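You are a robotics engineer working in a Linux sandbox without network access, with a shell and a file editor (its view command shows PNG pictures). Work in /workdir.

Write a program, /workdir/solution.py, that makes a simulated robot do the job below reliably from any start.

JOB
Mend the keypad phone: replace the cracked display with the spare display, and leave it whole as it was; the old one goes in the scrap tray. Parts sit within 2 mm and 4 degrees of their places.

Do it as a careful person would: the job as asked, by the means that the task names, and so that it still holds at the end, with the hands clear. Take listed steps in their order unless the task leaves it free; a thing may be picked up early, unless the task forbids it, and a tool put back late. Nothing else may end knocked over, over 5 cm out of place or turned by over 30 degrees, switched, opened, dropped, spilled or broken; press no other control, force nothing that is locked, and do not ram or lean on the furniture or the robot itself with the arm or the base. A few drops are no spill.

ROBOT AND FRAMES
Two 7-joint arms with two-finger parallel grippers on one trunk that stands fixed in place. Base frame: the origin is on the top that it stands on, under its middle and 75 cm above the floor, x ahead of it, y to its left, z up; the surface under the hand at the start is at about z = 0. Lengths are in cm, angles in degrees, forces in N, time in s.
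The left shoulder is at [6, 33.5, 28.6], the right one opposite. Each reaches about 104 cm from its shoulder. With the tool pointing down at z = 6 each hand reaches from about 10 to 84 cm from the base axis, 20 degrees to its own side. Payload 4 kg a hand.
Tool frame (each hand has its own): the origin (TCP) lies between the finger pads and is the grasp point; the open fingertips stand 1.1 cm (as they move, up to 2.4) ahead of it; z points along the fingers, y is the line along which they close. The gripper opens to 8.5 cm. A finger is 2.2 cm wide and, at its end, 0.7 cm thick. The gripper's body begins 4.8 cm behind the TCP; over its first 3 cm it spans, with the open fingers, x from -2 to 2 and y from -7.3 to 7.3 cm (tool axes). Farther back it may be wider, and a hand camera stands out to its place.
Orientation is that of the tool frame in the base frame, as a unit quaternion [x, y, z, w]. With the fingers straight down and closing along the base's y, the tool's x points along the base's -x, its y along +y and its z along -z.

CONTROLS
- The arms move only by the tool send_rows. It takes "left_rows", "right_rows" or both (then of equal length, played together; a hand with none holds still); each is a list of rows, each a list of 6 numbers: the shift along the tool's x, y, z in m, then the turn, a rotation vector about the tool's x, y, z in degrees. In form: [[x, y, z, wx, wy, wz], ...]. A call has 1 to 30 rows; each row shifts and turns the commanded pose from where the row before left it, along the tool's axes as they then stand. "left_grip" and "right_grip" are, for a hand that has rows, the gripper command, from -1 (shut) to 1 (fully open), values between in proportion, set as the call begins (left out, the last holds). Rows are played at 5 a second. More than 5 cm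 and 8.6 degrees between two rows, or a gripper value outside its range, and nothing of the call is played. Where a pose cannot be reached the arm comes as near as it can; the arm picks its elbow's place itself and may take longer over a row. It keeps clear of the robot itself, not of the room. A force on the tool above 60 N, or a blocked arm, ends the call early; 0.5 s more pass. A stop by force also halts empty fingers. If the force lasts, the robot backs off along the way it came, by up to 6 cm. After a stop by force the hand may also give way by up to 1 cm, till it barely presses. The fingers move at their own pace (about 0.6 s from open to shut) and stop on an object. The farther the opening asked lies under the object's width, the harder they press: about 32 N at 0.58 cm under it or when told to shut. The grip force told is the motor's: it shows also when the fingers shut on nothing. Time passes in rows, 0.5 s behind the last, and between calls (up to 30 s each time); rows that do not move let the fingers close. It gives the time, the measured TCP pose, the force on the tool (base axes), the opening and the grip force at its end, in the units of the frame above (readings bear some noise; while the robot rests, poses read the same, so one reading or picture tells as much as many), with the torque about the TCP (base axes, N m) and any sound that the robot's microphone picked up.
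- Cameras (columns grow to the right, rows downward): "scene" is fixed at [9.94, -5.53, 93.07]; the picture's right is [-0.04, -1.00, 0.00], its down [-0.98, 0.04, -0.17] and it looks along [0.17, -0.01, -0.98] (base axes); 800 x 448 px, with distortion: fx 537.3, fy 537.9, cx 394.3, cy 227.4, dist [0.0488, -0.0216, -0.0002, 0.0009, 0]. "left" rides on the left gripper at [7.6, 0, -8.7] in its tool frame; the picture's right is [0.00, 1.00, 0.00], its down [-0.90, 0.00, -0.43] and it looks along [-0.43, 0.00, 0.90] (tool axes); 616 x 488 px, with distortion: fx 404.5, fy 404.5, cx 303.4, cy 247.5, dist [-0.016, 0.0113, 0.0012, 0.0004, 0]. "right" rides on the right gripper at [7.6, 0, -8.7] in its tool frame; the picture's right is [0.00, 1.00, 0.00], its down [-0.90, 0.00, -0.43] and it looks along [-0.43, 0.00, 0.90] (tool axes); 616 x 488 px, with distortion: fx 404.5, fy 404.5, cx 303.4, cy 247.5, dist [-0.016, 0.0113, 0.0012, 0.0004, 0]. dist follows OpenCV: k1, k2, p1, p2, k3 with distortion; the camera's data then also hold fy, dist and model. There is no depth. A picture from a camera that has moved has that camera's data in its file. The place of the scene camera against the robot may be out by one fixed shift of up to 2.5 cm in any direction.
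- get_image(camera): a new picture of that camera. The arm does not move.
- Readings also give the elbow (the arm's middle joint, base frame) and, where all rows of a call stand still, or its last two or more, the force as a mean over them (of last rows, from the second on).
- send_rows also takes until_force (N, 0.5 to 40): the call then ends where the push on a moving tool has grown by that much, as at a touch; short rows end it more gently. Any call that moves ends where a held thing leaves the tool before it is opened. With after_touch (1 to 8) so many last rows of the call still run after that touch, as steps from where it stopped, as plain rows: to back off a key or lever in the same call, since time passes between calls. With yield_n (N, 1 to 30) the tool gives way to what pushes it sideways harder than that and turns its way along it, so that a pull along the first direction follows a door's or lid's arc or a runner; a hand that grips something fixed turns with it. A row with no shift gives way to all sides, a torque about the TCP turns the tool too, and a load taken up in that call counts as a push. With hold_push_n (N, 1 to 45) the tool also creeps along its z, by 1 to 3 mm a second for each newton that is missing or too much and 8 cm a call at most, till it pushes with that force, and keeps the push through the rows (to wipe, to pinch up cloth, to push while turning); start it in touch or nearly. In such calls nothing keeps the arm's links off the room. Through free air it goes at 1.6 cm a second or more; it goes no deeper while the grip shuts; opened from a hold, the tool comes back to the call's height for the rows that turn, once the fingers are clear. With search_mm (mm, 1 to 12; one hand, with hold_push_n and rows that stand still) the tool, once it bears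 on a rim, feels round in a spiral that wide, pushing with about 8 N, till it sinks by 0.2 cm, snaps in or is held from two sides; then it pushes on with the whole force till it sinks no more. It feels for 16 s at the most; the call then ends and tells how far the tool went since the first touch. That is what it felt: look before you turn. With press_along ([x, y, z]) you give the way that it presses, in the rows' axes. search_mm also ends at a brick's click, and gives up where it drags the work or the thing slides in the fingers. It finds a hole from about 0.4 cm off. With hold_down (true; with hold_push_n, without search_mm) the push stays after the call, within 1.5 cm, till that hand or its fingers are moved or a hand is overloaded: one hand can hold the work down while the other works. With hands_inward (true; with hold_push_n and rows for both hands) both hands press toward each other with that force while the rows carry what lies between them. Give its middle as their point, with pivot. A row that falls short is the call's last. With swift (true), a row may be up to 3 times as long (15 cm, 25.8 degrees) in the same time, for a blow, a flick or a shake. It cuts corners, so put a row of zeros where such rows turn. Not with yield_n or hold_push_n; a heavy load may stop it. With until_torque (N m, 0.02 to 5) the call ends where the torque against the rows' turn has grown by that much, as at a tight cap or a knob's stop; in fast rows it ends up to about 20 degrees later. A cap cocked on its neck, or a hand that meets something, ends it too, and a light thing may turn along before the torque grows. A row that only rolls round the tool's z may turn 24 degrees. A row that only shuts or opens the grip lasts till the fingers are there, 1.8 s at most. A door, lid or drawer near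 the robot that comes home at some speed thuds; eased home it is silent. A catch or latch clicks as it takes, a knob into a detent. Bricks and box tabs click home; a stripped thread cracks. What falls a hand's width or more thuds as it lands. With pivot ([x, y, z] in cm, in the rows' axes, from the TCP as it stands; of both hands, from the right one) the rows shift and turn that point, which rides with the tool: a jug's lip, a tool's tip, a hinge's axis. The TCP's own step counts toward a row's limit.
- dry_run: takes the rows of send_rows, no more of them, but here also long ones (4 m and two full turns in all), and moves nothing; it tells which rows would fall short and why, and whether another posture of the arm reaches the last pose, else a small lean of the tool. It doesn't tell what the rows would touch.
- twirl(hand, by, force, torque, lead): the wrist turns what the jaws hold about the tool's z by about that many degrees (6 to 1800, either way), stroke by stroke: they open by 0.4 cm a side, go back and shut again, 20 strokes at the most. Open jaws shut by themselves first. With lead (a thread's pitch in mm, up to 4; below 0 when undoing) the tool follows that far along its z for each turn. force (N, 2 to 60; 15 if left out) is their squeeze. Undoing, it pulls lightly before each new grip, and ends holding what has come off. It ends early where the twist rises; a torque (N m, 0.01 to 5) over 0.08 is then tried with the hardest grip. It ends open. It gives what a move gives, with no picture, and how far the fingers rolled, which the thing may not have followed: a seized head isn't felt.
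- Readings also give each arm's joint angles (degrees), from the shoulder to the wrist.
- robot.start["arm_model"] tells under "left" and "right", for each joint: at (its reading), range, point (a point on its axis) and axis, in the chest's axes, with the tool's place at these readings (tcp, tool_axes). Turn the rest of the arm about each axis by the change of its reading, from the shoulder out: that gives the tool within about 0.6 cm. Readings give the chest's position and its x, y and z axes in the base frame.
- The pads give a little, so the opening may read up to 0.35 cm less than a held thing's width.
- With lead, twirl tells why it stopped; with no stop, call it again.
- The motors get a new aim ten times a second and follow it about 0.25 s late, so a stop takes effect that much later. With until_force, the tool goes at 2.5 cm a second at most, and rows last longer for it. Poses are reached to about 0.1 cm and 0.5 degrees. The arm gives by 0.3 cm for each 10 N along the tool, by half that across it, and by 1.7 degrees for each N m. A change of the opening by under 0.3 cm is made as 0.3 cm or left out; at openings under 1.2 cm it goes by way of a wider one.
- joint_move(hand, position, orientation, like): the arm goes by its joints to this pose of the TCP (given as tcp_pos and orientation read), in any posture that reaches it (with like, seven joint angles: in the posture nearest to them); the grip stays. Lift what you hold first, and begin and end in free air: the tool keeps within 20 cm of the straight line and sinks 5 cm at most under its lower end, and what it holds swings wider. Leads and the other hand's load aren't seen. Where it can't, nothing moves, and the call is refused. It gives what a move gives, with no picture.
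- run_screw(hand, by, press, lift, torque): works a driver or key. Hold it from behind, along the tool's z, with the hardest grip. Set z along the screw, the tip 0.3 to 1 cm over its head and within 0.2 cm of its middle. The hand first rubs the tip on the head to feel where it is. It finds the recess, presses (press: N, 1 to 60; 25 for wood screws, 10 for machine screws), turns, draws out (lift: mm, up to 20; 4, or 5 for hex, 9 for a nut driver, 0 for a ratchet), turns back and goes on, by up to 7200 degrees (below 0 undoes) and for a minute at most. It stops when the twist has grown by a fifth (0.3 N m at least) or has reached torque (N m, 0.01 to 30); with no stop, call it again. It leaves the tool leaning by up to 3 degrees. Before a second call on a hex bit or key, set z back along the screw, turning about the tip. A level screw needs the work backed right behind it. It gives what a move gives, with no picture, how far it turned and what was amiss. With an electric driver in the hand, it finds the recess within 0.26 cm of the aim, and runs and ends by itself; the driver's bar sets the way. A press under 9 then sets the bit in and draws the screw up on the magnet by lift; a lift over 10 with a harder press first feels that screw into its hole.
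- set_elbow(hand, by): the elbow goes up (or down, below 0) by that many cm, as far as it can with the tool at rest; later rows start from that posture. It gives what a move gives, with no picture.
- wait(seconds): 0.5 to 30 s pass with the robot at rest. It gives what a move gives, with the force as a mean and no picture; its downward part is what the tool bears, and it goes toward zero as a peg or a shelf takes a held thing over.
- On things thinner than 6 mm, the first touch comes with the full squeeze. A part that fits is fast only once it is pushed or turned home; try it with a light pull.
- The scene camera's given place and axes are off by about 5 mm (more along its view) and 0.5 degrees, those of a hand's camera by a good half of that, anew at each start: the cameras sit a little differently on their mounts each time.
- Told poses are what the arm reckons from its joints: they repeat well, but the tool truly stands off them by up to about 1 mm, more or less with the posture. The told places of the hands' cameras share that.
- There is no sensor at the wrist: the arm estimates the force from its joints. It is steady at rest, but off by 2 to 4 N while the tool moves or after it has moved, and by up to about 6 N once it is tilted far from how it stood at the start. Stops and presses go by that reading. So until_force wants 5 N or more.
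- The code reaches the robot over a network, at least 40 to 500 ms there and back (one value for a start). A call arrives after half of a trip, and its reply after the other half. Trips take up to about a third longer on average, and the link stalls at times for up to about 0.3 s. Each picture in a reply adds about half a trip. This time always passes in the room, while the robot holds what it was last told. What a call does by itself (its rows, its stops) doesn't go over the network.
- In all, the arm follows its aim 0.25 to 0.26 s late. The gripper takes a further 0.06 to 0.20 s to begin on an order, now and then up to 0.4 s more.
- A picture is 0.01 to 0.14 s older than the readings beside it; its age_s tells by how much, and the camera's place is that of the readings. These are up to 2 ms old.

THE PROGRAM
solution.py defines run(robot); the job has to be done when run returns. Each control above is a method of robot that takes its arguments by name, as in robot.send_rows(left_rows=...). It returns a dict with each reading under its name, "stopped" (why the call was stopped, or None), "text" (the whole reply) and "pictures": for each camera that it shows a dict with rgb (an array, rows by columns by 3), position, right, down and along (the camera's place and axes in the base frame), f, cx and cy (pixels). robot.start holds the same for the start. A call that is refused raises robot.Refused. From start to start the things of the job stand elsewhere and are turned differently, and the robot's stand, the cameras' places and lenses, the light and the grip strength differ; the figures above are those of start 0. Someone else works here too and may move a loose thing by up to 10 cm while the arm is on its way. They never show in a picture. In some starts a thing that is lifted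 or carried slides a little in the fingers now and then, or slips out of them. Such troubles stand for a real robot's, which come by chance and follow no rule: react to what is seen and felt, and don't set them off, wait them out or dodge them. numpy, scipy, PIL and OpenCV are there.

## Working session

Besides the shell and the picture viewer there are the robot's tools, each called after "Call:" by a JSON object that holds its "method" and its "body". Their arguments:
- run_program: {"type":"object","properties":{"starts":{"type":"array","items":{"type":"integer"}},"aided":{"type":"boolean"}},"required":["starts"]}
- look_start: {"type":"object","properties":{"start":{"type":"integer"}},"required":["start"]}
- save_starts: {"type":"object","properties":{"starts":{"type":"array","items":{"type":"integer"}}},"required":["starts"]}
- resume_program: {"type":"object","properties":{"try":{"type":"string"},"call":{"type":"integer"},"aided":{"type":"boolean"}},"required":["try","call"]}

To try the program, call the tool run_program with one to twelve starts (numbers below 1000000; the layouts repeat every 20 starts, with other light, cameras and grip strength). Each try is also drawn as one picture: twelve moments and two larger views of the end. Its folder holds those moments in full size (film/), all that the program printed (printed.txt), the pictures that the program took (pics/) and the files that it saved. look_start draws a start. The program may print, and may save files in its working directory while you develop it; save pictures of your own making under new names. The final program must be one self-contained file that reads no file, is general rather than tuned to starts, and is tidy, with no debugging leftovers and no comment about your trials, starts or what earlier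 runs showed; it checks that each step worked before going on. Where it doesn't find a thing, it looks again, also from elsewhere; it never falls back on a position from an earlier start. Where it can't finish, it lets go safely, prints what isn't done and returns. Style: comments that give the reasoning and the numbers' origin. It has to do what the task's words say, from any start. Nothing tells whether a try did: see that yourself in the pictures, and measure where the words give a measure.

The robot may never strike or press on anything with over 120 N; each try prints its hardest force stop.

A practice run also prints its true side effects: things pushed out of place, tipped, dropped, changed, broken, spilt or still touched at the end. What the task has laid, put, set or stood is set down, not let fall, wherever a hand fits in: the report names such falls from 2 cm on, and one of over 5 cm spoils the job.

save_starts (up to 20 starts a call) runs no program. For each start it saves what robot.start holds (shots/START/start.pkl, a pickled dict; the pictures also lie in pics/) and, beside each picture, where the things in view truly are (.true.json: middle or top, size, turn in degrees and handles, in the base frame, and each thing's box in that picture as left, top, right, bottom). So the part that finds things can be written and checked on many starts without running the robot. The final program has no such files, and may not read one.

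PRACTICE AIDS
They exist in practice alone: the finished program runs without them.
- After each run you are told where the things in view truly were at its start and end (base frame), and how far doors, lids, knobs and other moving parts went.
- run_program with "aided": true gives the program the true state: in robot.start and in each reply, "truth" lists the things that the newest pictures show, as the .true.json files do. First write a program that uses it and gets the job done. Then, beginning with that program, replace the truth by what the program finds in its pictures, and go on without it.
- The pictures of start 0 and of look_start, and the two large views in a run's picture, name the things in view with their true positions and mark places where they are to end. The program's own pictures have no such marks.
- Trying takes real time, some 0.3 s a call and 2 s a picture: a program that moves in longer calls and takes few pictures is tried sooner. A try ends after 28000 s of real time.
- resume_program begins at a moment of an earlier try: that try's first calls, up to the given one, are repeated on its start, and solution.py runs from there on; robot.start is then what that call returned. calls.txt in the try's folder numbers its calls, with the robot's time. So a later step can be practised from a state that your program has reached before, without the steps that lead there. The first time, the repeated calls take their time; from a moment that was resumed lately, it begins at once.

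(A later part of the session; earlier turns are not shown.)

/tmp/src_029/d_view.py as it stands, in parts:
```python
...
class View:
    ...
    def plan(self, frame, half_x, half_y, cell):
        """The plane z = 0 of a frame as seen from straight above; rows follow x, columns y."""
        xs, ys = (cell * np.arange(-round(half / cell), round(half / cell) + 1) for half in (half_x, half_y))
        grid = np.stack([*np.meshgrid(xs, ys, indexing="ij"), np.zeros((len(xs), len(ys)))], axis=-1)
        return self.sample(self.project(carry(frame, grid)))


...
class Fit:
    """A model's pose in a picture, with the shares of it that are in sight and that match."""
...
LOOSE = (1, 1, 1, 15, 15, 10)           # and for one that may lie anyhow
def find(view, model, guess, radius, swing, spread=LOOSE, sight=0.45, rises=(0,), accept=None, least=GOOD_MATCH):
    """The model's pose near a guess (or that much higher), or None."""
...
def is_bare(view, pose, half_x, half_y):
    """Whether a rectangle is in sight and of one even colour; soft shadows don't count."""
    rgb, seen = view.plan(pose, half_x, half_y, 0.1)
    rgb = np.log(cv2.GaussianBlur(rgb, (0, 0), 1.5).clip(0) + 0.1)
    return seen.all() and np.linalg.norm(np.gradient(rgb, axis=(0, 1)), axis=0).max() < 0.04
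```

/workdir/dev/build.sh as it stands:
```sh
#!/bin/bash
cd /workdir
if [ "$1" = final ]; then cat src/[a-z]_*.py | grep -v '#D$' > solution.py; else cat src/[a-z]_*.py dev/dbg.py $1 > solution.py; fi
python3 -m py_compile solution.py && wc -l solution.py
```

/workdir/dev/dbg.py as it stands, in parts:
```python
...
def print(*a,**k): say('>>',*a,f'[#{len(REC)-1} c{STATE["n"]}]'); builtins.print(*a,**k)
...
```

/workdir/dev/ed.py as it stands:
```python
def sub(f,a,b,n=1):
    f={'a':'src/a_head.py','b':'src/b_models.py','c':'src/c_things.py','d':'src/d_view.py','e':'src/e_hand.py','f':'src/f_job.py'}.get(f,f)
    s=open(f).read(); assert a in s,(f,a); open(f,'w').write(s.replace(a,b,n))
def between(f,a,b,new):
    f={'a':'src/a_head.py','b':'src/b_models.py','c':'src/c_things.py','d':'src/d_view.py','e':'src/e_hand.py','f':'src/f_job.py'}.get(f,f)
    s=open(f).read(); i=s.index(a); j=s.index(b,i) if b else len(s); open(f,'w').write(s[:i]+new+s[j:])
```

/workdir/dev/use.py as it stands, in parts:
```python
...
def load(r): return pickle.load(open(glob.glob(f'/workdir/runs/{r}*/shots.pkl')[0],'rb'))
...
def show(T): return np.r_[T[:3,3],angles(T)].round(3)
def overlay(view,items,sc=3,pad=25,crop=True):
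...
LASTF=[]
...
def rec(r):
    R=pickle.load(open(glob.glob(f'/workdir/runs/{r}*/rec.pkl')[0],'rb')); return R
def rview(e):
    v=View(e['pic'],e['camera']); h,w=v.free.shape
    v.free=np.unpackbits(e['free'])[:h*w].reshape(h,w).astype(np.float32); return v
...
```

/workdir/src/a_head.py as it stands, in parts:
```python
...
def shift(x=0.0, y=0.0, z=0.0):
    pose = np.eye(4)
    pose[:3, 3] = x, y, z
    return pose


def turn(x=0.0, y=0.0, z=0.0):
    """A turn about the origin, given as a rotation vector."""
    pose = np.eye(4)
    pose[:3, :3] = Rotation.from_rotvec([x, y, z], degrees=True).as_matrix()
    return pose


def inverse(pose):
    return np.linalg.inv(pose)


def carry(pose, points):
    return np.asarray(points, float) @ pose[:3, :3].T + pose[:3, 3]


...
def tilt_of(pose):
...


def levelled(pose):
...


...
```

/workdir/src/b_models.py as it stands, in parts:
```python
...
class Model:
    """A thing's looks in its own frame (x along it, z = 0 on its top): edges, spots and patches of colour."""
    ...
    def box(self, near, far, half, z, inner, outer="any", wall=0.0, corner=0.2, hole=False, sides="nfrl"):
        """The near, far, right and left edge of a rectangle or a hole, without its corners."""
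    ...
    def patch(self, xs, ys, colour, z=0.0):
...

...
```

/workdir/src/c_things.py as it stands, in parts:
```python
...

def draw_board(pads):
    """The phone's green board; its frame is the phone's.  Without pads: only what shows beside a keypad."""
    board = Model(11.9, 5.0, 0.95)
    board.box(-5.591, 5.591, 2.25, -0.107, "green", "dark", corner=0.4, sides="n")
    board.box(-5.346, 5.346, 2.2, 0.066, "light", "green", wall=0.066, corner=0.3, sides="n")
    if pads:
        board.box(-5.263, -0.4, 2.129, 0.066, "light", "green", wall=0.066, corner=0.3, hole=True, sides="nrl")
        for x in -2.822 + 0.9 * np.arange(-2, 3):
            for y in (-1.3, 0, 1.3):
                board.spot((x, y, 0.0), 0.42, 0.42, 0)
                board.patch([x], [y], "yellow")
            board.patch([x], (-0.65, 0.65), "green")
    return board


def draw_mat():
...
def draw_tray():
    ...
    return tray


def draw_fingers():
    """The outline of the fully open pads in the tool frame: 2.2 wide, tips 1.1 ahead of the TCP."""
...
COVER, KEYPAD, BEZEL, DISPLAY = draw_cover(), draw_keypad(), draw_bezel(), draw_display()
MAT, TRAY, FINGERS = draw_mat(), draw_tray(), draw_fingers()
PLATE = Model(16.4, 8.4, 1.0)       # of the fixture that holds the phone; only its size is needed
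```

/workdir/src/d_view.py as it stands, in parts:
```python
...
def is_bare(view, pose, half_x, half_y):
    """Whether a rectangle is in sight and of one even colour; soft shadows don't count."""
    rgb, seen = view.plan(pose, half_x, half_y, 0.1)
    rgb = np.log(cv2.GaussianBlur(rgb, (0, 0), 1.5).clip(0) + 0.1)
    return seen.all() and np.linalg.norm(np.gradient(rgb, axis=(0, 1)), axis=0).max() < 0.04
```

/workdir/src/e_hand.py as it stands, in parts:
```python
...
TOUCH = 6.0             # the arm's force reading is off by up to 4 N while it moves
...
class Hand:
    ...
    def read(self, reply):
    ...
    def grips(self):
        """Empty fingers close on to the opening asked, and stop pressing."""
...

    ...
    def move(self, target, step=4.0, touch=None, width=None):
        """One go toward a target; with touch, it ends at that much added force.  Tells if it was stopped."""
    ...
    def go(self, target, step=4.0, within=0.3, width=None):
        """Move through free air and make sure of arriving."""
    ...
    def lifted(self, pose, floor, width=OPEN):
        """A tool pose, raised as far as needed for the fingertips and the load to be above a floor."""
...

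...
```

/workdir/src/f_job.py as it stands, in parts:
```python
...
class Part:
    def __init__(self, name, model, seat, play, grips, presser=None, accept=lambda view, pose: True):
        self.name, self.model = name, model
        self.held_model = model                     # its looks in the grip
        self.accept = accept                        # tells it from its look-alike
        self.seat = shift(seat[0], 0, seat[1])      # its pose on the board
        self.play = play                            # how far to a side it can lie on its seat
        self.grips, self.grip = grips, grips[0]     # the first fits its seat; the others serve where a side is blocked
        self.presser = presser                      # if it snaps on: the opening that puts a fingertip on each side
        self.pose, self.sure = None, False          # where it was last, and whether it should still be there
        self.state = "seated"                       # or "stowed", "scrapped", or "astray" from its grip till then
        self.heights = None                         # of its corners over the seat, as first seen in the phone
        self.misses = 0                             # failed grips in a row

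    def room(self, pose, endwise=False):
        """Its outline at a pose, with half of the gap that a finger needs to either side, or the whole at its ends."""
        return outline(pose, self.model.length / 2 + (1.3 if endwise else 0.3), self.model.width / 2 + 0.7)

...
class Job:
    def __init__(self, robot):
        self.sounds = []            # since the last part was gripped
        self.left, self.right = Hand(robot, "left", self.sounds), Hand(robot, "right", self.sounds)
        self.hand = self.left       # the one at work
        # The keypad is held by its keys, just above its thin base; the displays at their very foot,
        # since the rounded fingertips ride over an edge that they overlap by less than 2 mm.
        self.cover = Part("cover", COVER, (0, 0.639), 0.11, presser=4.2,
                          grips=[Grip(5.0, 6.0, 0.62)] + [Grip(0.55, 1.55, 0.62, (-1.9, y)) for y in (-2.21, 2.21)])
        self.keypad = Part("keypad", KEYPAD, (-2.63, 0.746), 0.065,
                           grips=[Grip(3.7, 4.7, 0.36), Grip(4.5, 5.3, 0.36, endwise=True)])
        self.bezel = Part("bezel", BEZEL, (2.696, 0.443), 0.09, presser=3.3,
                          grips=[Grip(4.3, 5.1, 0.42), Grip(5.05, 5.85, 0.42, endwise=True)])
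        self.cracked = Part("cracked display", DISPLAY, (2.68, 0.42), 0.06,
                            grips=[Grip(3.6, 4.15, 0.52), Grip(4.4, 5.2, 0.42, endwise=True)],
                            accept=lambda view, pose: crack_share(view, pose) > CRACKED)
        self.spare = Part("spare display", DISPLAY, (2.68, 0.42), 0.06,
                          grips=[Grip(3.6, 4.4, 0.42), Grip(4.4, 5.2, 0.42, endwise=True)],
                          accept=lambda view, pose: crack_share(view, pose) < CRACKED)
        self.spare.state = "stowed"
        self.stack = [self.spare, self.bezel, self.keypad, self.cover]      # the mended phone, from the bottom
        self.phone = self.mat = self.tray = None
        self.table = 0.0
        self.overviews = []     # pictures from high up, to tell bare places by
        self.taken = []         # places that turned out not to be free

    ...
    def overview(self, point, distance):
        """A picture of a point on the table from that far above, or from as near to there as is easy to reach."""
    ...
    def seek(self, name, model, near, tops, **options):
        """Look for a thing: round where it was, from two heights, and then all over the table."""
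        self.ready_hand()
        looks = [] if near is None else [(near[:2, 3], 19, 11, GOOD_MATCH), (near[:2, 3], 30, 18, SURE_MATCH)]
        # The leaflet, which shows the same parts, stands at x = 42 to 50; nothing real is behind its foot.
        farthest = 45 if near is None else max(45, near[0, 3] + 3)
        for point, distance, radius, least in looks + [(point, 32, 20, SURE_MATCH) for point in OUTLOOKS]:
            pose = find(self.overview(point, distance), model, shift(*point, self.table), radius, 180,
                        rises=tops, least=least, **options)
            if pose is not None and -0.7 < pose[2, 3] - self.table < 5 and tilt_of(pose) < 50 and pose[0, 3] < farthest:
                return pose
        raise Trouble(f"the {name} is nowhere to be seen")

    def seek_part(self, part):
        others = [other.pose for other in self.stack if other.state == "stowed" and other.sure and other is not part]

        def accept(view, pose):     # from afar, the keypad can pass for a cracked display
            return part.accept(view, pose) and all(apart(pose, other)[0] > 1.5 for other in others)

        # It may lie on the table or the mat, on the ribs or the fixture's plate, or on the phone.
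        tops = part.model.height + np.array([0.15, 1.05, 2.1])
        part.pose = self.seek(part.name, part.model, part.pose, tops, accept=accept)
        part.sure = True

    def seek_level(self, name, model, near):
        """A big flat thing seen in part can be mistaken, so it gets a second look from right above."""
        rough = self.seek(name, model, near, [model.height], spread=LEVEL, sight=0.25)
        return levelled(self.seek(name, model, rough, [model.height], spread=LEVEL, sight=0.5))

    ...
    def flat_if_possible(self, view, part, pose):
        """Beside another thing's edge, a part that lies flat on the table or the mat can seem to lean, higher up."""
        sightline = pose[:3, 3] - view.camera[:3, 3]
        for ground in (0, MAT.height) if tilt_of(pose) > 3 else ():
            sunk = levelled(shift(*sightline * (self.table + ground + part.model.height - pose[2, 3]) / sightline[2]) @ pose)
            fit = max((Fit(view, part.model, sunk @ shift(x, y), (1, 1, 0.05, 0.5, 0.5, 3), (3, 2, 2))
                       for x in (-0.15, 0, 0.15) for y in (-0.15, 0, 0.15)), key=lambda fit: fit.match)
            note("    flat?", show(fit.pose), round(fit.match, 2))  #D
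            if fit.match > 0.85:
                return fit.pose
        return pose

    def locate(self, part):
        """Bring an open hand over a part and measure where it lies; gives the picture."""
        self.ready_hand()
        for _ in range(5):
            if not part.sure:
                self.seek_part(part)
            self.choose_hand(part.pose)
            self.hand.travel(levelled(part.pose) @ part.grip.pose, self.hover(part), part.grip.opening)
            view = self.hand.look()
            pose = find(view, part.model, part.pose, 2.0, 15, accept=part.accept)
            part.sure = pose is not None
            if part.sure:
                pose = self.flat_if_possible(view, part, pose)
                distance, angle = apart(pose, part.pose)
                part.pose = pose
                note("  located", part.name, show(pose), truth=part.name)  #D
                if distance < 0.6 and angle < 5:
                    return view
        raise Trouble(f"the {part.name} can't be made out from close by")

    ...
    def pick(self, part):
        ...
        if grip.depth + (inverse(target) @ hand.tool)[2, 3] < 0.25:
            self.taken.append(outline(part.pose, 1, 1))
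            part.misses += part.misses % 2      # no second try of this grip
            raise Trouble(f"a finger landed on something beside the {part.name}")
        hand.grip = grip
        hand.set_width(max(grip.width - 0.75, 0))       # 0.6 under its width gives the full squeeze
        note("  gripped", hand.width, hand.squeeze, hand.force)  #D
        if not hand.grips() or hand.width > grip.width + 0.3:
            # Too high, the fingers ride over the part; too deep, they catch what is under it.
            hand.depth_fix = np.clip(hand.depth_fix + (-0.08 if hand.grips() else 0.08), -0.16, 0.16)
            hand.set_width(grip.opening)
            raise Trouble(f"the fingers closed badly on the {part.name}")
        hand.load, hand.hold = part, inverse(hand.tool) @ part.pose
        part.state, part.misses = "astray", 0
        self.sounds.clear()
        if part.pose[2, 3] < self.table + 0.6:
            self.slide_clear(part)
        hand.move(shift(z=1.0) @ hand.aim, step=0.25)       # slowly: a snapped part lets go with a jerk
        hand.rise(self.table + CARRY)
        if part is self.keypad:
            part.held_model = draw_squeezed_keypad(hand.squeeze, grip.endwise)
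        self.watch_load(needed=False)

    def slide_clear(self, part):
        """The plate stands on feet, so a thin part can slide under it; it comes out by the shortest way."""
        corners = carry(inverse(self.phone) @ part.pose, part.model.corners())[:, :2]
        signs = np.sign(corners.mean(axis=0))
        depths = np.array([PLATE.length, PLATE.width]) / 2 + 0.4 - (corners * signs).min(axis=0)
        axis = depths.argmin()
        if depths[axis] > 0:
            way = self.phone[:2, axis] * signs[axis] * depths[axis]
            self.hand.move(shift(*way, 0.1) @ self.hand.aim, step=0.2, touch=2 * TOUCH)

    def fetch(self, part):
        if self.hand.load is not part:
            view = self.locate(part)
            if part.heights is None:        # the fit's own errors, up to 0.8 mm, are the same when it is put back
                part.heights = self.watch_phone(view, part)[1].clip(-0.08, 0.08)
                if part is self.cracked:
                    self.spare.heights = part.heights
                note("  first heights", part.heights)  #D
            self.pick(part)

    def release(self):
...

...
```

```bash
cd /workdir; grep -l "CHANGE HANDS" runs/*/log.txt; cat > /tmp/p.py <<'EOF'
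exec(open('dev/ed.py').read())
sub('c','''def draw_board(pads):''','''def draw_display_back():
    back = Model(4.4, 3.6, 0.39)
    back.box(-2.2, 2.2, 1.8, 0.0, "light")
    back.patch((-1.5, 0, 1.5), (-1.2, 0, 1.2), "light")
    return back


def draw_board(pads):''')
sub('c','''MAT, TRAY, FINGERS = draw_mat(), draw_tray(), draw_fingers()''','''DISPLAY_BACK, MAT, TRAY, FINGERS = draw_display_back(), draw_mat(), draw_tray(), draw_fingers()''')
EOF
python3 /tmp/p.py; cat > /tmp/q.py <<'EOF'
exec(open('dev/use.py').read())
R=rec('032_start109')
OUT=[(28, 0), (26, 18), (26, -20), (38, 10), (38, -16), (16, 8), (16, -12), (30, 32)]
acc=lambda v,p: is_bare(v,p,1.8,1.4)
ims=[]
for i,(pt,rad) in zip(range(33,43),[((26.1,-18.1),11),((26.1,-18.1),18)]+[(p,20) for p in OUT]):
    v=rview(R[i])
    p=find(v,DISPLAY_BACK,shift(*pt,0),rad,90,rises=0.39+np.array([0.15,1.05,2.1]),accept=acc)
    print(i,[(round(f.match,2),round(f.sight,2),show(f.pose)) for f in LASTF[:2]])
    if p is not None and len(ims)<2: ims.append(cv2.resize(overlay(v,[(DISPLAY_BACK,p)]),(500,500)))
if ims: cv2.imwrite('/tmp/a.png',np.hstack(ims)[:,:,::-1])
EOF
python3 /tmp/q.py
```

```text
runs/023_start10/log.txt
runs/025_start10/log.txt
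runs/026_start10/log.txt
runs/027_start10/log.txt
runs/028_start10/log.txt
runs/029_start50/log.txt
runs/031_start90/log.txt
runs/032_start110/log.txt
33 [(np.float64(0.97), np.float64(1.0), array([ 25.419, -16.678,   0.367,  -0.398,   0.856,  29.806])), (np.float64(0.97), np.float64(1.0), array([ 25.416, -16.679,   0.38 ,  -0.281,   1.013,  29.793]))]
34 [(np.float64(0.97), np.float64(1.0), array([ 25.319, -16.701,   0.491,   0.72 ,   2.179,  29.82 ])), (np.float64(0.97), np.float64(1.0), array([ 25.253, -16.716,   0.751,   2.359,   4.044,  29.925]))]
35 [(np.float64(0.76), np.float64(1.0), array([19.984,  4.995,  1.231,  5.242, 15.542,  5.99 ]))]
36 [(np.float64(0.0), np.float64(1.0), array([ 20.04 ,   4.414,   0.094, -12.905,   7.888,   2.36 ])), (np.float64(0.0), np.float64(1.0), array([ 20.04 ,   4.438,   0.159, -12.506,   8.878,   2.166]))]
37 [(np.float64(0.97), np.float64(1.0), array([ 25.357, -16.746,   0.377,  -0.335,   1.208,  29.927])), (np.float64(0.97), np.float64(1.0), array([ 25.319, -16.76 ,   0.517,   0.195,   2.12 ,  29.966]))]
38 []
39 []
40 [(np.float64(0.02), np.float64(1.0), array([19.979,  4.864,  1.517, -3.08 ,  6.033,  3.653])), (np.float64(0.02), np.float64(1.0), array([20.028,  4.852,  1.405, -3.498,  5.677,  3.606]))]
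41 [(np.float64(0.77), np.float64(0.78), array([  5.265,   3.117,   1.542, -17.07 ,  -1.218,  -0.947])), (np.float64(0.73), np.float64(0.76), array([ 5.217,  2.593,  3.138, -7.069, -0.989, -0.624]))]
42 [(np.float64(0.26), np.float64(0.99), array([48.54 , 42.64 ,  2.407,  5.786,  2.557,  2.942])), (np.float64(0.23), np.float64(1.0), array([50.015, 43.481,  0.598,  1.534, -1.388,  0.257]))]
```

```bash
cd /workdir; cat > /tmp/p.py <<'EOF'
exec(open('dev/ed.py').read())
sub('d','''    return seen.all() and np.linalg.norm(np.gradient(rgb, axis=(0, 1)), axis=0).max() < 0.04
''','''    return seen.all() and np.linalg.norm(np.gradient(rgb, axis=(0, 1)), axis=0).max() < 0.04


def is_display_back(view, pose):
    """A display's back is plain, and about as bright as the table, which no screen is."""
    return is_bare(view, pose, 1.8, 1.4) and view.plan(pose, 1.8, 1.4, 0.1)[0].mean() > 0.8
''')
sub('f','''        self.accept = accept                        # tells it from its look-alike
''','''        self.accept = accept                        # tells it from its look-alike
        self.other_face = None                      # model and test for its underside, if that may lie up
''')
sub('f','''    def room(self, pose, endwise=False):''','''    def swap_faces(self):
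        (self.model, self.accept), self.other_face = self.other_face, (self.model, self.accept)
        self.held_model = self.model

    def room(self, pose, endwise=False):''')
sub('f','''        self.spare.state = "stowed"
''','''        self.cracked.other_face = DISPLAY_BACK, is_display_back     # scrap may go into the tray either side up
        self.spare.state = "stowed"
''')
sub('f','''            pose = find(self.overview(point, distance), model, shift(*point, self.table), radius, 180,
''','''            pose = find(self.overview(point, distance), model, shift(*point, self.table), radius, swing,
''')
sub('f','''        farthest = 45 if near is None else max(45, near[0, 3] + 3)
''','''        farthest = 45 if near is None else max(45, near[0, 3] + 3)
        swing = 90 if model is DISPLAY_BACK else 180    # a plain rectangle is taken the way round that suits the wrist
''')
sub('f','''        part.pose = self.seek(part.name, part.model, part.pose, tops, accept=accept)
''','''        try:
            part.pose = self.seek(part.name, part.model, part.pose, tops, accept=accept)
        except Trouble:
            if part.other_face and part.state == "astray":      # it may have turned over as it fell
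                part.swap_faces()
            raise
''')
sub('f','''            # Too high, the fingers ride over the part; too deep, they catch what is under it.
            hand.depth_fix = np.clip(hand.depth_fix + (-0.08 if hand.grips() else 0.08), -0.16, 0.16)
''','''            if part.state != "astray":      # too high, they ride over the part; too deep, they catch what is under it
                hand.depth_fix = np.clip(hand.depth_fix + (-0.08 if hand.grips() else 0.08), -0.16, 0.16)
''')
sub('f','''        if part.pose[2, 3] < self.table + 0.6:
            self.slide_clear(part)
''','''        if part.pose[2, 3] < self.table + 1:
            self.slide_clear(PLATE, self.phone)
            self.slide_clear(TRAY, self.tray)
''')
between('f','''    def slide_clear(self, part):''','''    def fetch(self, part):''','''    def slide_clear(self, thing, pose):
        """Draw the held part away from the plate (it stands on feet) or the tray (it has a lip) by the shortest way."""
        hand = self.hand
        corners = carry(inverse(pose) @ hand.tool @ hand.hold, hand.load.model.corners())[:, :2]
        signs = np.sign(corners.mean(axis=0))
        depths = np.array([thing.length, thing.width]) / 2 + 0.5 - (corners * signs).min(axis=0)
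        axis = depths.argmin()
        if 0 < depths[axis] < 3:    # any farther in, it lies in the tray
            way = pose[:2, axis] * signs[axis] * depths[axis]
            hand.move(shift(*way, 0.1) @ hand.aim, step=0.2, touch=2 * TOUCH)

''')
between('f','''        sightline = pose[:3, 3] - view.camera[:3, 3]
        for ground''','''    def locate(self, part):''','''        if tilt_of(pose) < 3:
            return pose
        least = max(0.85, Fit(view, part.model, pose, LOOSE, (2,)).match - 0.03)
        sightline = pose[:3, 3] - view.camera[:3, 3]
        for ground in (0, MAT.height):
            drop = self.table + ground + part.model.height - pose[2, 3]
            sunk = levelled(shift(*sightline * drop / sightline[2]) @ pose)
            fit = max((Fit(view, part.model, sunk @ shift(x, y), (1, 1, 0.05, 0.5, 0.5, 3), (3, 2, 2))
                       for x in (-0.15, 0, 0.15) for y in (-0.15, 0, 0.15)), key=lambda fit: fit.match)
            note("    flat?", show(fit.pose), round(fit.match, 2), least)  #D
            if fit.match > least:
                return fit.pose
        return pose

''')
EOF
python3 /tmp/p.py; dev/build.sh; cat > /tmp/q.py <<'EOF'
exec(open('dev/use.py').read())
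def note(*a,**k):
    if a and 'flat' in str(a[0]): print(*a)
class J: table=0.0
class P: model=DISPLAY
for run,ks in (('024_start10',(50,54,58)),('030_start79',(30,)),('032_start101',(33,34,35,38))):
    R=rec(run)
    for k in ks:
        if not R[k]['finds']: continue
        pose,m,s=R[k]['finds'][0][1][0]
        tr=[(t['centre'],t['tilt']) for t in R[k]['truth'] if 'display' in t['name'] and np.linalg.norm(np.array(t['centre'])-pose[:3,3])<3]
        print(run,k,show(pose),round(m,2),tr); print('  ->',show(Job.flat_if_possible(J,rview(R[k]),P,pose)))
EOF
python3 /tmp/q.py; grep -E "^(mat|  located|  first)" runs/032_start109/log.txt | head -14
```

```text
1299 solution.py
024_start10 50 [ 31.213 -10.859   1.416   0.127   7.111   0.046] 0.93 [([31.7, -11.0, 0.2], 0)]
    flat? [ 31.737 -10.983   0.374  -0.001   0.167  -0.071] 0.94 0.9041720076349812
  -> [ 31.737 -10.983   0.374  -0.001   0.167  -0.071]
024_start10 54 [ 31.234 -10.871   1.426   0.121   6.915  -0.096] 0.93 [([31.7, -11.0, 0.2], 0)]
    flat? [ 31.768 -10.99    0.38    0.016   0.101  -0.151] 0.93 0.9011162934754683
  -> [ 31.768 -10.99    0.38    0.016   0.101  -0.151]
024_start10 58 [ 31.251 -10.902   1.459   0.073   7.127  -0.017] 0.92 [([31.7, -11.0, 0.2], 0)]
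    flat? [ 31.797 -11.019   0.385   0.009   0.095  -0.049] 0.93 0.8905071446412818
  -> [ 31.797 -11.019   0.385   0.009   0.095  -0.049]
030_start79 30 [ 32.987 -23.687   0.436   4.132  10.38  -33.554] 0.75 [([33.1, -23.7, 0.2], 0)]
    flat? [ 33.141 -23.788   0.4    -0.018  -0.004 -34.329] 0.96 0.85
  -> [ 33.141 -23.788   0.4    -0.018  -0.004 -34.329]
032_start101 33 [24.772  7.005  0.578  6.163  0.728 -1.448] 0.97 [([24.7, 7.0, 0.4], 6)]
    flat? [24.841  7.022  0.411  0.061 -0.003 -1.748] 0.81 0.9414285714285714
    flat? [24.746  7.032  0.672  0.055  0.098 -2.539] 0.8 0.9414285714285714
  -> [24.772  7.005  0.578  6.163  0.728 -1.448]
032_start101 34 [24.773  6.982  0.528  5.541  0.67  -1.562] 0.97 [([24.7, 7.0, 0.4], 6)]
    flat? [24.835  7.007  0.393  0.119 -0.021 -2.842] 0.88 0.9414285714285714
    flat? [24.728  7.006  0.668  0.034  0.171 -2.976] 0.68 0.9414285714285714
  -> [24.773  6.982  0.528  5.541  0.67  -1.562]
032_start101 35 [24.794  6.697  0.548  5.323  0.547 -2.548] 0.97 [([24.7, 6.7, 0.4], 5)]
    flat? [24.859  6.707  0.402  0.081  0.009 -2.838] 0.86 0.9414285714285714
    flat? [24.758  6.73   0.666  0.044  0.196 -3.827] 0.72 0.9414285714285714
  -> [24.794  6.697  0.548  5.323  0.547 -2.548]
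032_start101 38 [24.831  6.622  0.503  4.84   0.594 -3.242] 0.97 [([24.8, 6.7, 0.4], 5)]
    flat? [24.884  6.641  0.394  0.122 -0.025 -4.238] 0.94 0.9414285714285714
    flat? [24.78   6.656  0.658  0.012  0.249 -4.268] 0.74 0.9414285714285714
  -> [24.831  6.622  0.503  4.84   0.594 -3.242]
  located cover [28.885 -4.977  2.633 -0.489  0.039 -0.087] TRUE [28.8, -5.0, 2.2] 0 t0
mat [24.913 10.024  0.18   0.     0.     3.497] tray [ 22.961 -24.708   2.064   0.      0.     -7.273] spare [19.756  5.196  1.507 -0.428  0.091  3.558] table 0.04416681528179578
  located cover [28.849 -5.008  2.616  0.106  0.103 -0.101] TRUE [28.8, -5.0, 2.2] 0 t0
  first heights [0.034 0.046 0.01  0.022]
  located cover [27.816 15.364  1.746  0.363 -0.11   3.702] TRUE [27.8, 15.4, 1.4] 4 t0
  located keypad [26.224 -4.997  2.695 -0.284  0.009 -0.132] TRUE [26.2, -5.0, 2.3] 0 t0
  first heights [0.024 0.004 0.03  0.009]
  located keypad [29.865  3.686  1.754 -0.297 -0.06   3.297] TRUE [29.9, 3.7, 1.4] 3 t0
  located bezel [31.596 -5.01   2.377  0.086 -0.08   0.125] TRUE [31.2, -5.0, 2.2] 0 t0
  first heights [-0.02  -0.016 -0.003  0.001]
  located bezel [18.234 10.634  0.635  0.019 -0.034  3.49 ] TRUE [18.0, 10.6, 0.5] 4 t0
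  located cracked display [31.5   -4.975  2.368 -0.058  0.319  0.072] TRUE [31.5, -5.0, 2.2] 0 t0
  first heights [ 0.008  0.004 -0.015 -0.019]
  located cracked display [ 26.134 -18.102   0.427  -0.284   0.24   -7.523] TRUE [26.1, -18.1, 0.2] -7 t0
```

```bash
cd /workdir; cat > /tmp/x109.py <<'EOF'

def P(x,y,z,yaw=0): return shift(x,y,z)@turn(z=yaw)
def _ready(self):
    if self.phone is not None: return
    self.phone=P(28.849,-5.007,1.955,.1); self.mat=P(24.913,10.024,.18,3.5); self.tray=P(22.961,-24.708,2.064,-7.27)
    self.spare.pose=P(19.756,5.196,1.507,3.5); self.spare.sure=True; self.table=0.04
    for p,T,h in((self.cover,P(27.816,15.364,1.746,3.7),[0.034,0.046,0.01,0.022]),(self.keypad,P(29.865,3.686,1.754,3.3),[0.024,0.004,0.03,0.009]),(self.bezel,P(18.234,10.634,0.635,3.5),[-0.02,-0.016,-0.003,0.001])):
        p.pose,p.sure,p.state,p.heights=T,True,'stowed',np.array(h)
    c=self.cracked; c.pose=P(26.1,-18.1,3.5,-7); c.state='astray'; self.spare.heights=c.heights=np.array([0.008,0.004,-0.015,-0.019])
Job.get_ready=_ready
_run2=run
def run(robot):
    robot.start['pictures']=dict(robot.start.get('pictures') or {},**robot.get_image(camera='left')['pictures'],**robot.get_image(camera='right')['pictures'])
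    _run2(robot)
EOF
dev/build.sh /tmp/x109.py
```

```text
1313 solution.py
```

Call:
{"method": "resume_program", "body": {"try": "032_start109", "call": 111, "aided": true}}

```text
start 109: the program ran to its end; ended at 299 s after 119 calls; force stops 0; side effects: none; picture: runs/033_start109/film.png
truly, at the start (base frame, cm): spare display middle [19.7, 5.2, 1.3], turned -86.0 degrees; keypad middle [26.2, -5.0, 2.3], turned -90.0 degrees; display bezel middle [31.3, -5.0, 2.2], turned -90.0 degrees; phone cover middle [28.8, -5.0, 2.2], turned -90.0 degrees; cracked display middle [31.5, -5.0, 2.2], turned -90.0 degrees; scrap top [22.9, -24.6, 0.4], turned -97.0 degrees; leaflet middle [55.3, -13.6, 13.3], turned -93.0 degrees; parts mat middle [24.9, 10.0, 0.6], turned -86.0 degrees; keypad phone middle [28.8, -5.0, 1.5], turned -90.0 degrees; scrap tray middle [22.9, -24.6, 1.1], turned -97.0 degrees
truly, at the end (base frame, cm): spare display middle [31.5, -5.0, 2.2], turned -90.0 degrees; keypad middle [26.2, -5.0, 2.3], turned -90.0 degrees; display bezel middle [31.2, -5.0, 2.2], turned -90.0 degrees; phone cover middle [28.8, -5.0, 2.2], turned -90.0 degrees; cracked display middle [22.9, -24.6, 0.6], turned -127.0 degrees; scrap top [22.9, -24.7, 0.4], turned -97.0 degrees; parts mat middle [24.9, 10.0, 0.6], turned -86.0 degrees; keypad phone middle [28.8, -5.0, 1.5], turned -90.0 degrees; leaflet middle [55.3, -13.6, 13.3], turned -93.0 degrees; scrap tray middle [22.9, -24.7, 1.1], turned -97.0 degrees
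The phone is whole again with the spare display, and the cracked one is in the scrap tray.
END calls 117 pictures 36 t 299.0
```

```bash
cd /workdir; grep -v "  mv " runs/033_start109/log.txt | sed -n '/STEP put the cracked/,$p' | head -24 | cut -c1-160
```

```text
STEP put the cracked display in the scrap tray [call 0 t 0]
  calibrate [ 0.284 -0.003 -0.086 -0.013  0.015  0.106] 0.85
  calibrate [ 0.283 -0.003 -0.085 -0.046  0.007  0.068] 0.84
    #2 c6 TRAY ['0.98/1.00', '0.49/0.79', '0.33/1.00']
    #3 c8 TRAY ['0.98/1.00', '0.47/0.81', '0.21/1.00']
  area in tray 0.0
    #4 c10 DISPLAY ['0.95/1.00', '0.95/1.00', '0.95/1.00']
    #5 c12 DISPLAY ['0.95/1.00', '0.95/1.00', '0.94/1.00']
  located cracked display [ 26.367 -16.106   0.354  -0.117   0.232 -17.125] TRUE [26.3, -16.1, 0.2] -17 t0
  at grip 1 0 0.12 [-0.001  0.05   0.079 -0.16   0.024 -0.039] False [ 0.5 -0.1  1.5]
  gripped 4.41 29.2 [0.  0.2 3.5]
    #6 c19 DISPLAY ['0.96/0.76', '0.96/0.76', '0.96/0.76']
  hold [ 0.006  0.002  0.028 -0.246  0.246 -0.018] 4.41  TRUE [26.3, -16.1, 3.6] -17 t0
    #7 c21 DISPLAY ['0.95/0.76', '0.95/0.76', '0.95/0.76']
  hold [ 0.006 -0.004  0.036 -0.262  0.296  0.036] 4.41  TRUE [22.9, -24.6, 3.6] -37 t0
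    #7 c21 TRAY ['0.97/0.75', '0.32/0.73', '0.14/0.77']
  lowered True [ 0.028 -0.058  0.053  0.063  0.057  0.111] [ 0.4 -0.5  2.3]
    #8 c27 TRAY ['0.98/1.00', '0.48/0.78', '0.16/1.00']
    #9 c29 TRAY ['0.98/1.00', '0.42/0.79', '0.16/1.00']
  area in tray 15.99
STEP fit the spare display [call 29 t 186.3]
    #10 c31 DISPLAY ['0.97/1.00', '0.97/1.00', '0.03/1.00']
  located spare display [19.764  4.941  1.536 -0.009  0.408  4.588] TRUE [19.8, 5.0, 1.3] 5 t0
  at grip 0 0 0.0 [-0.004 -0.031 -0.024 -0.115 -0.005  0.116] False [ 0.1 -0.6  0.8]
```

```bash
cd /workdir; cat > /tmp/x109b.py <<'EOF'
exec('') 
EOF
cp /tmp/x109.py /tmp/x109b.py; cat >> /tmp/x109b.py <<'EOF'
_scrap=Job.scrap
def _s(self):
    if not STATE.get('flipped'):
        part=self.cracked
        for k in range(10):
            try:
                self.fetch(part); hand=self.hand
                place=shift(30+k%2,-13.5,-10)@turn(z=0)@turn(y=(-62,-68)[k%2])
                hand.go(shift(z=3)@hand.aim)
                t=hand.lifted(shift(36,-15,-10)@turn(x=(60,68,72)[k%3])@inverse(hand.hold),2.0+0.7*k)
                t=hand.lifted(shift(27,-14.5,-10)@turn(y=(60,68,72)[k%3])@inverse(hand.hold),2.5+0.7*k)
                hand.go(t); self.release(); part.sure=False; part.pose=shift(*part.pose[:3,3])
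                self.overview((27,-14.5),22)
                tr=[x for x in STATE['truth'] if x['name']=='cracked display']; print('dropped',k,tr)
                if tr and tr[0]['tilt']>120: break
            except Trouble as e: print('exp',e)
        STATE['flipped']=True
    _scrap(self)
Job.scrap=_s
EOF
dev/build.sh /tmp/x109b.py
```

```text
1332 solution.py
```

Call:
{"method": "resume_program", "body": {"try": "032_start109", "call": 111, "aided": true}}

```text
start 109: the program ran to its end; ended at 534 s after 247 calls; force stops 0; side effects: none; picture: runs/034_start109/film.png
truly, at the start (base frame, cm): spare display middle [19.7, 5.2, 1.3], turned -86.0 degrees; keypad middle [26.2, -5.0, 2.3], turned -90.0 degrees; display bezel middle [31.3, -5.0, 2.2], turned -90.0 degrees; phone cover middle [28.8, -5.0, 2.2], turned -90.0 degrees; cracked display middle [31.5, -5.0, 2.2], turned -90.0 degrees; scrap top [22.9, -24.6, 0.4], turned -97.0 degrees; leaflet middle [55.3, -13.6, 13.3], turned -93.0 degrees; parts mat middle [24.9, 10.0, 0.6], turned -86.0 degrees; keypad phone middle [28.8, -5.0, 1.5], turned -90.0 degrees; scrap tray middle [22.9, -24.6, 1.1], turned -97.0 degrees
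truly, at the end (base frame, cm): spare display middle [31.5, -5.1, 2.2], turned -90.0 degrees; keypad middle [26.3, -5.1, 2.4], turned -90.0 degrees; display bezel middle [31.3, -5.0, 2.2], turned -90.0 degrees; phone cover middle [28.8, -5.0, 2.2], turned -90.0 degrees; cracked display middle [23.0, -24.8, 0.6], turned -126.0 degrees; scrap top [22.9, -24.7, 0.4], turned -97.0 degrees; parts mat middle [24.9, 9.9, 0.6], turned -86.0 degrees; keypad phone middle [28.8, -5.0, 1.5], turned -90.0 degrees; scrap tray middle [22.9, -24.7, 1.1], turned -97.0 degrees; leaflet middle [63.3, -13.8, 13.3], turned -90.0 degrees
  !! MOVED leaflet [55.3, -13.6, 13.3] [58.8, -13.4, 13.3] -90.0
dropped 0 [{'name': 'cracked display', 'centre': [25.9, -14.6, 0.2], 'size': [3.6, 4.4, 0.4], 'yaw': -90.0, 'tilt': 0, 'foot_top_z': [0.0, 0.4]}]
  !! MOVED leaflet [58.8, -13.4, 13.3] [62.8, -13.6, 13.3] -92.0
dropped 1 [{'name': 'cracked display', 'centre': [24.1, -16.1, 0.2], 'size': [3.6, 4.4, 0.4], 'yaw': -95.0, 'tilt': 0, 'foot_top_z': [0.0, 0.4]}]
exp the hand ended 0.1 cm and 2 degrees short of its aim
  !! MOVED leaflet [62.8, -13.6, 13.3] [63.3, -13.8, 13.3] -90.0
dropped 3 [{'name': 'cracked display', 'centre': [27.5, -14.4, 0.2], 'size': [3.6, 4.4, 0.4], 'yaw': -91.0, 'tilt': 0, 'foot_top_z': [0.0, 0.4]}]
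dropped 4 [{'name': 'cracked display', 'centre': [22.3, -14.5, 0.2], 'size': [3.6, 4.4, 0.4], 'yaw': -89.0, 'tilt': 0, 'foot_top_z': [0.0, 0.4]}]
dropped 5 [{'name': 'cracked display', 'centre': [23.4, -14.6, 0.2], 'size': [3.6, 4.4, 0.4], 'yaw': -98.0, 'tilt': 0, 'foot_top_z': [0.0, 0.4]}]
dropped 6 [{'name': 'cracked display', 'centre': [17.5, -14.3, 0.2], 'size': [3.6, 4.4, 0.4], 'yaw': -111.0, 'tilt': 180, 'foot_top_z': [0.0, 0.4]}]
put the cracked display in the scrap tray: the cracked display is nowhere to be seen
The phone is whole again with the spare display, and the cracked one is in the scrap tray.
END calls 245 pictures 75 t 533.8
```

```bash
cd /workdir; dev/build.sh
```

```text
1299 solution.py
```

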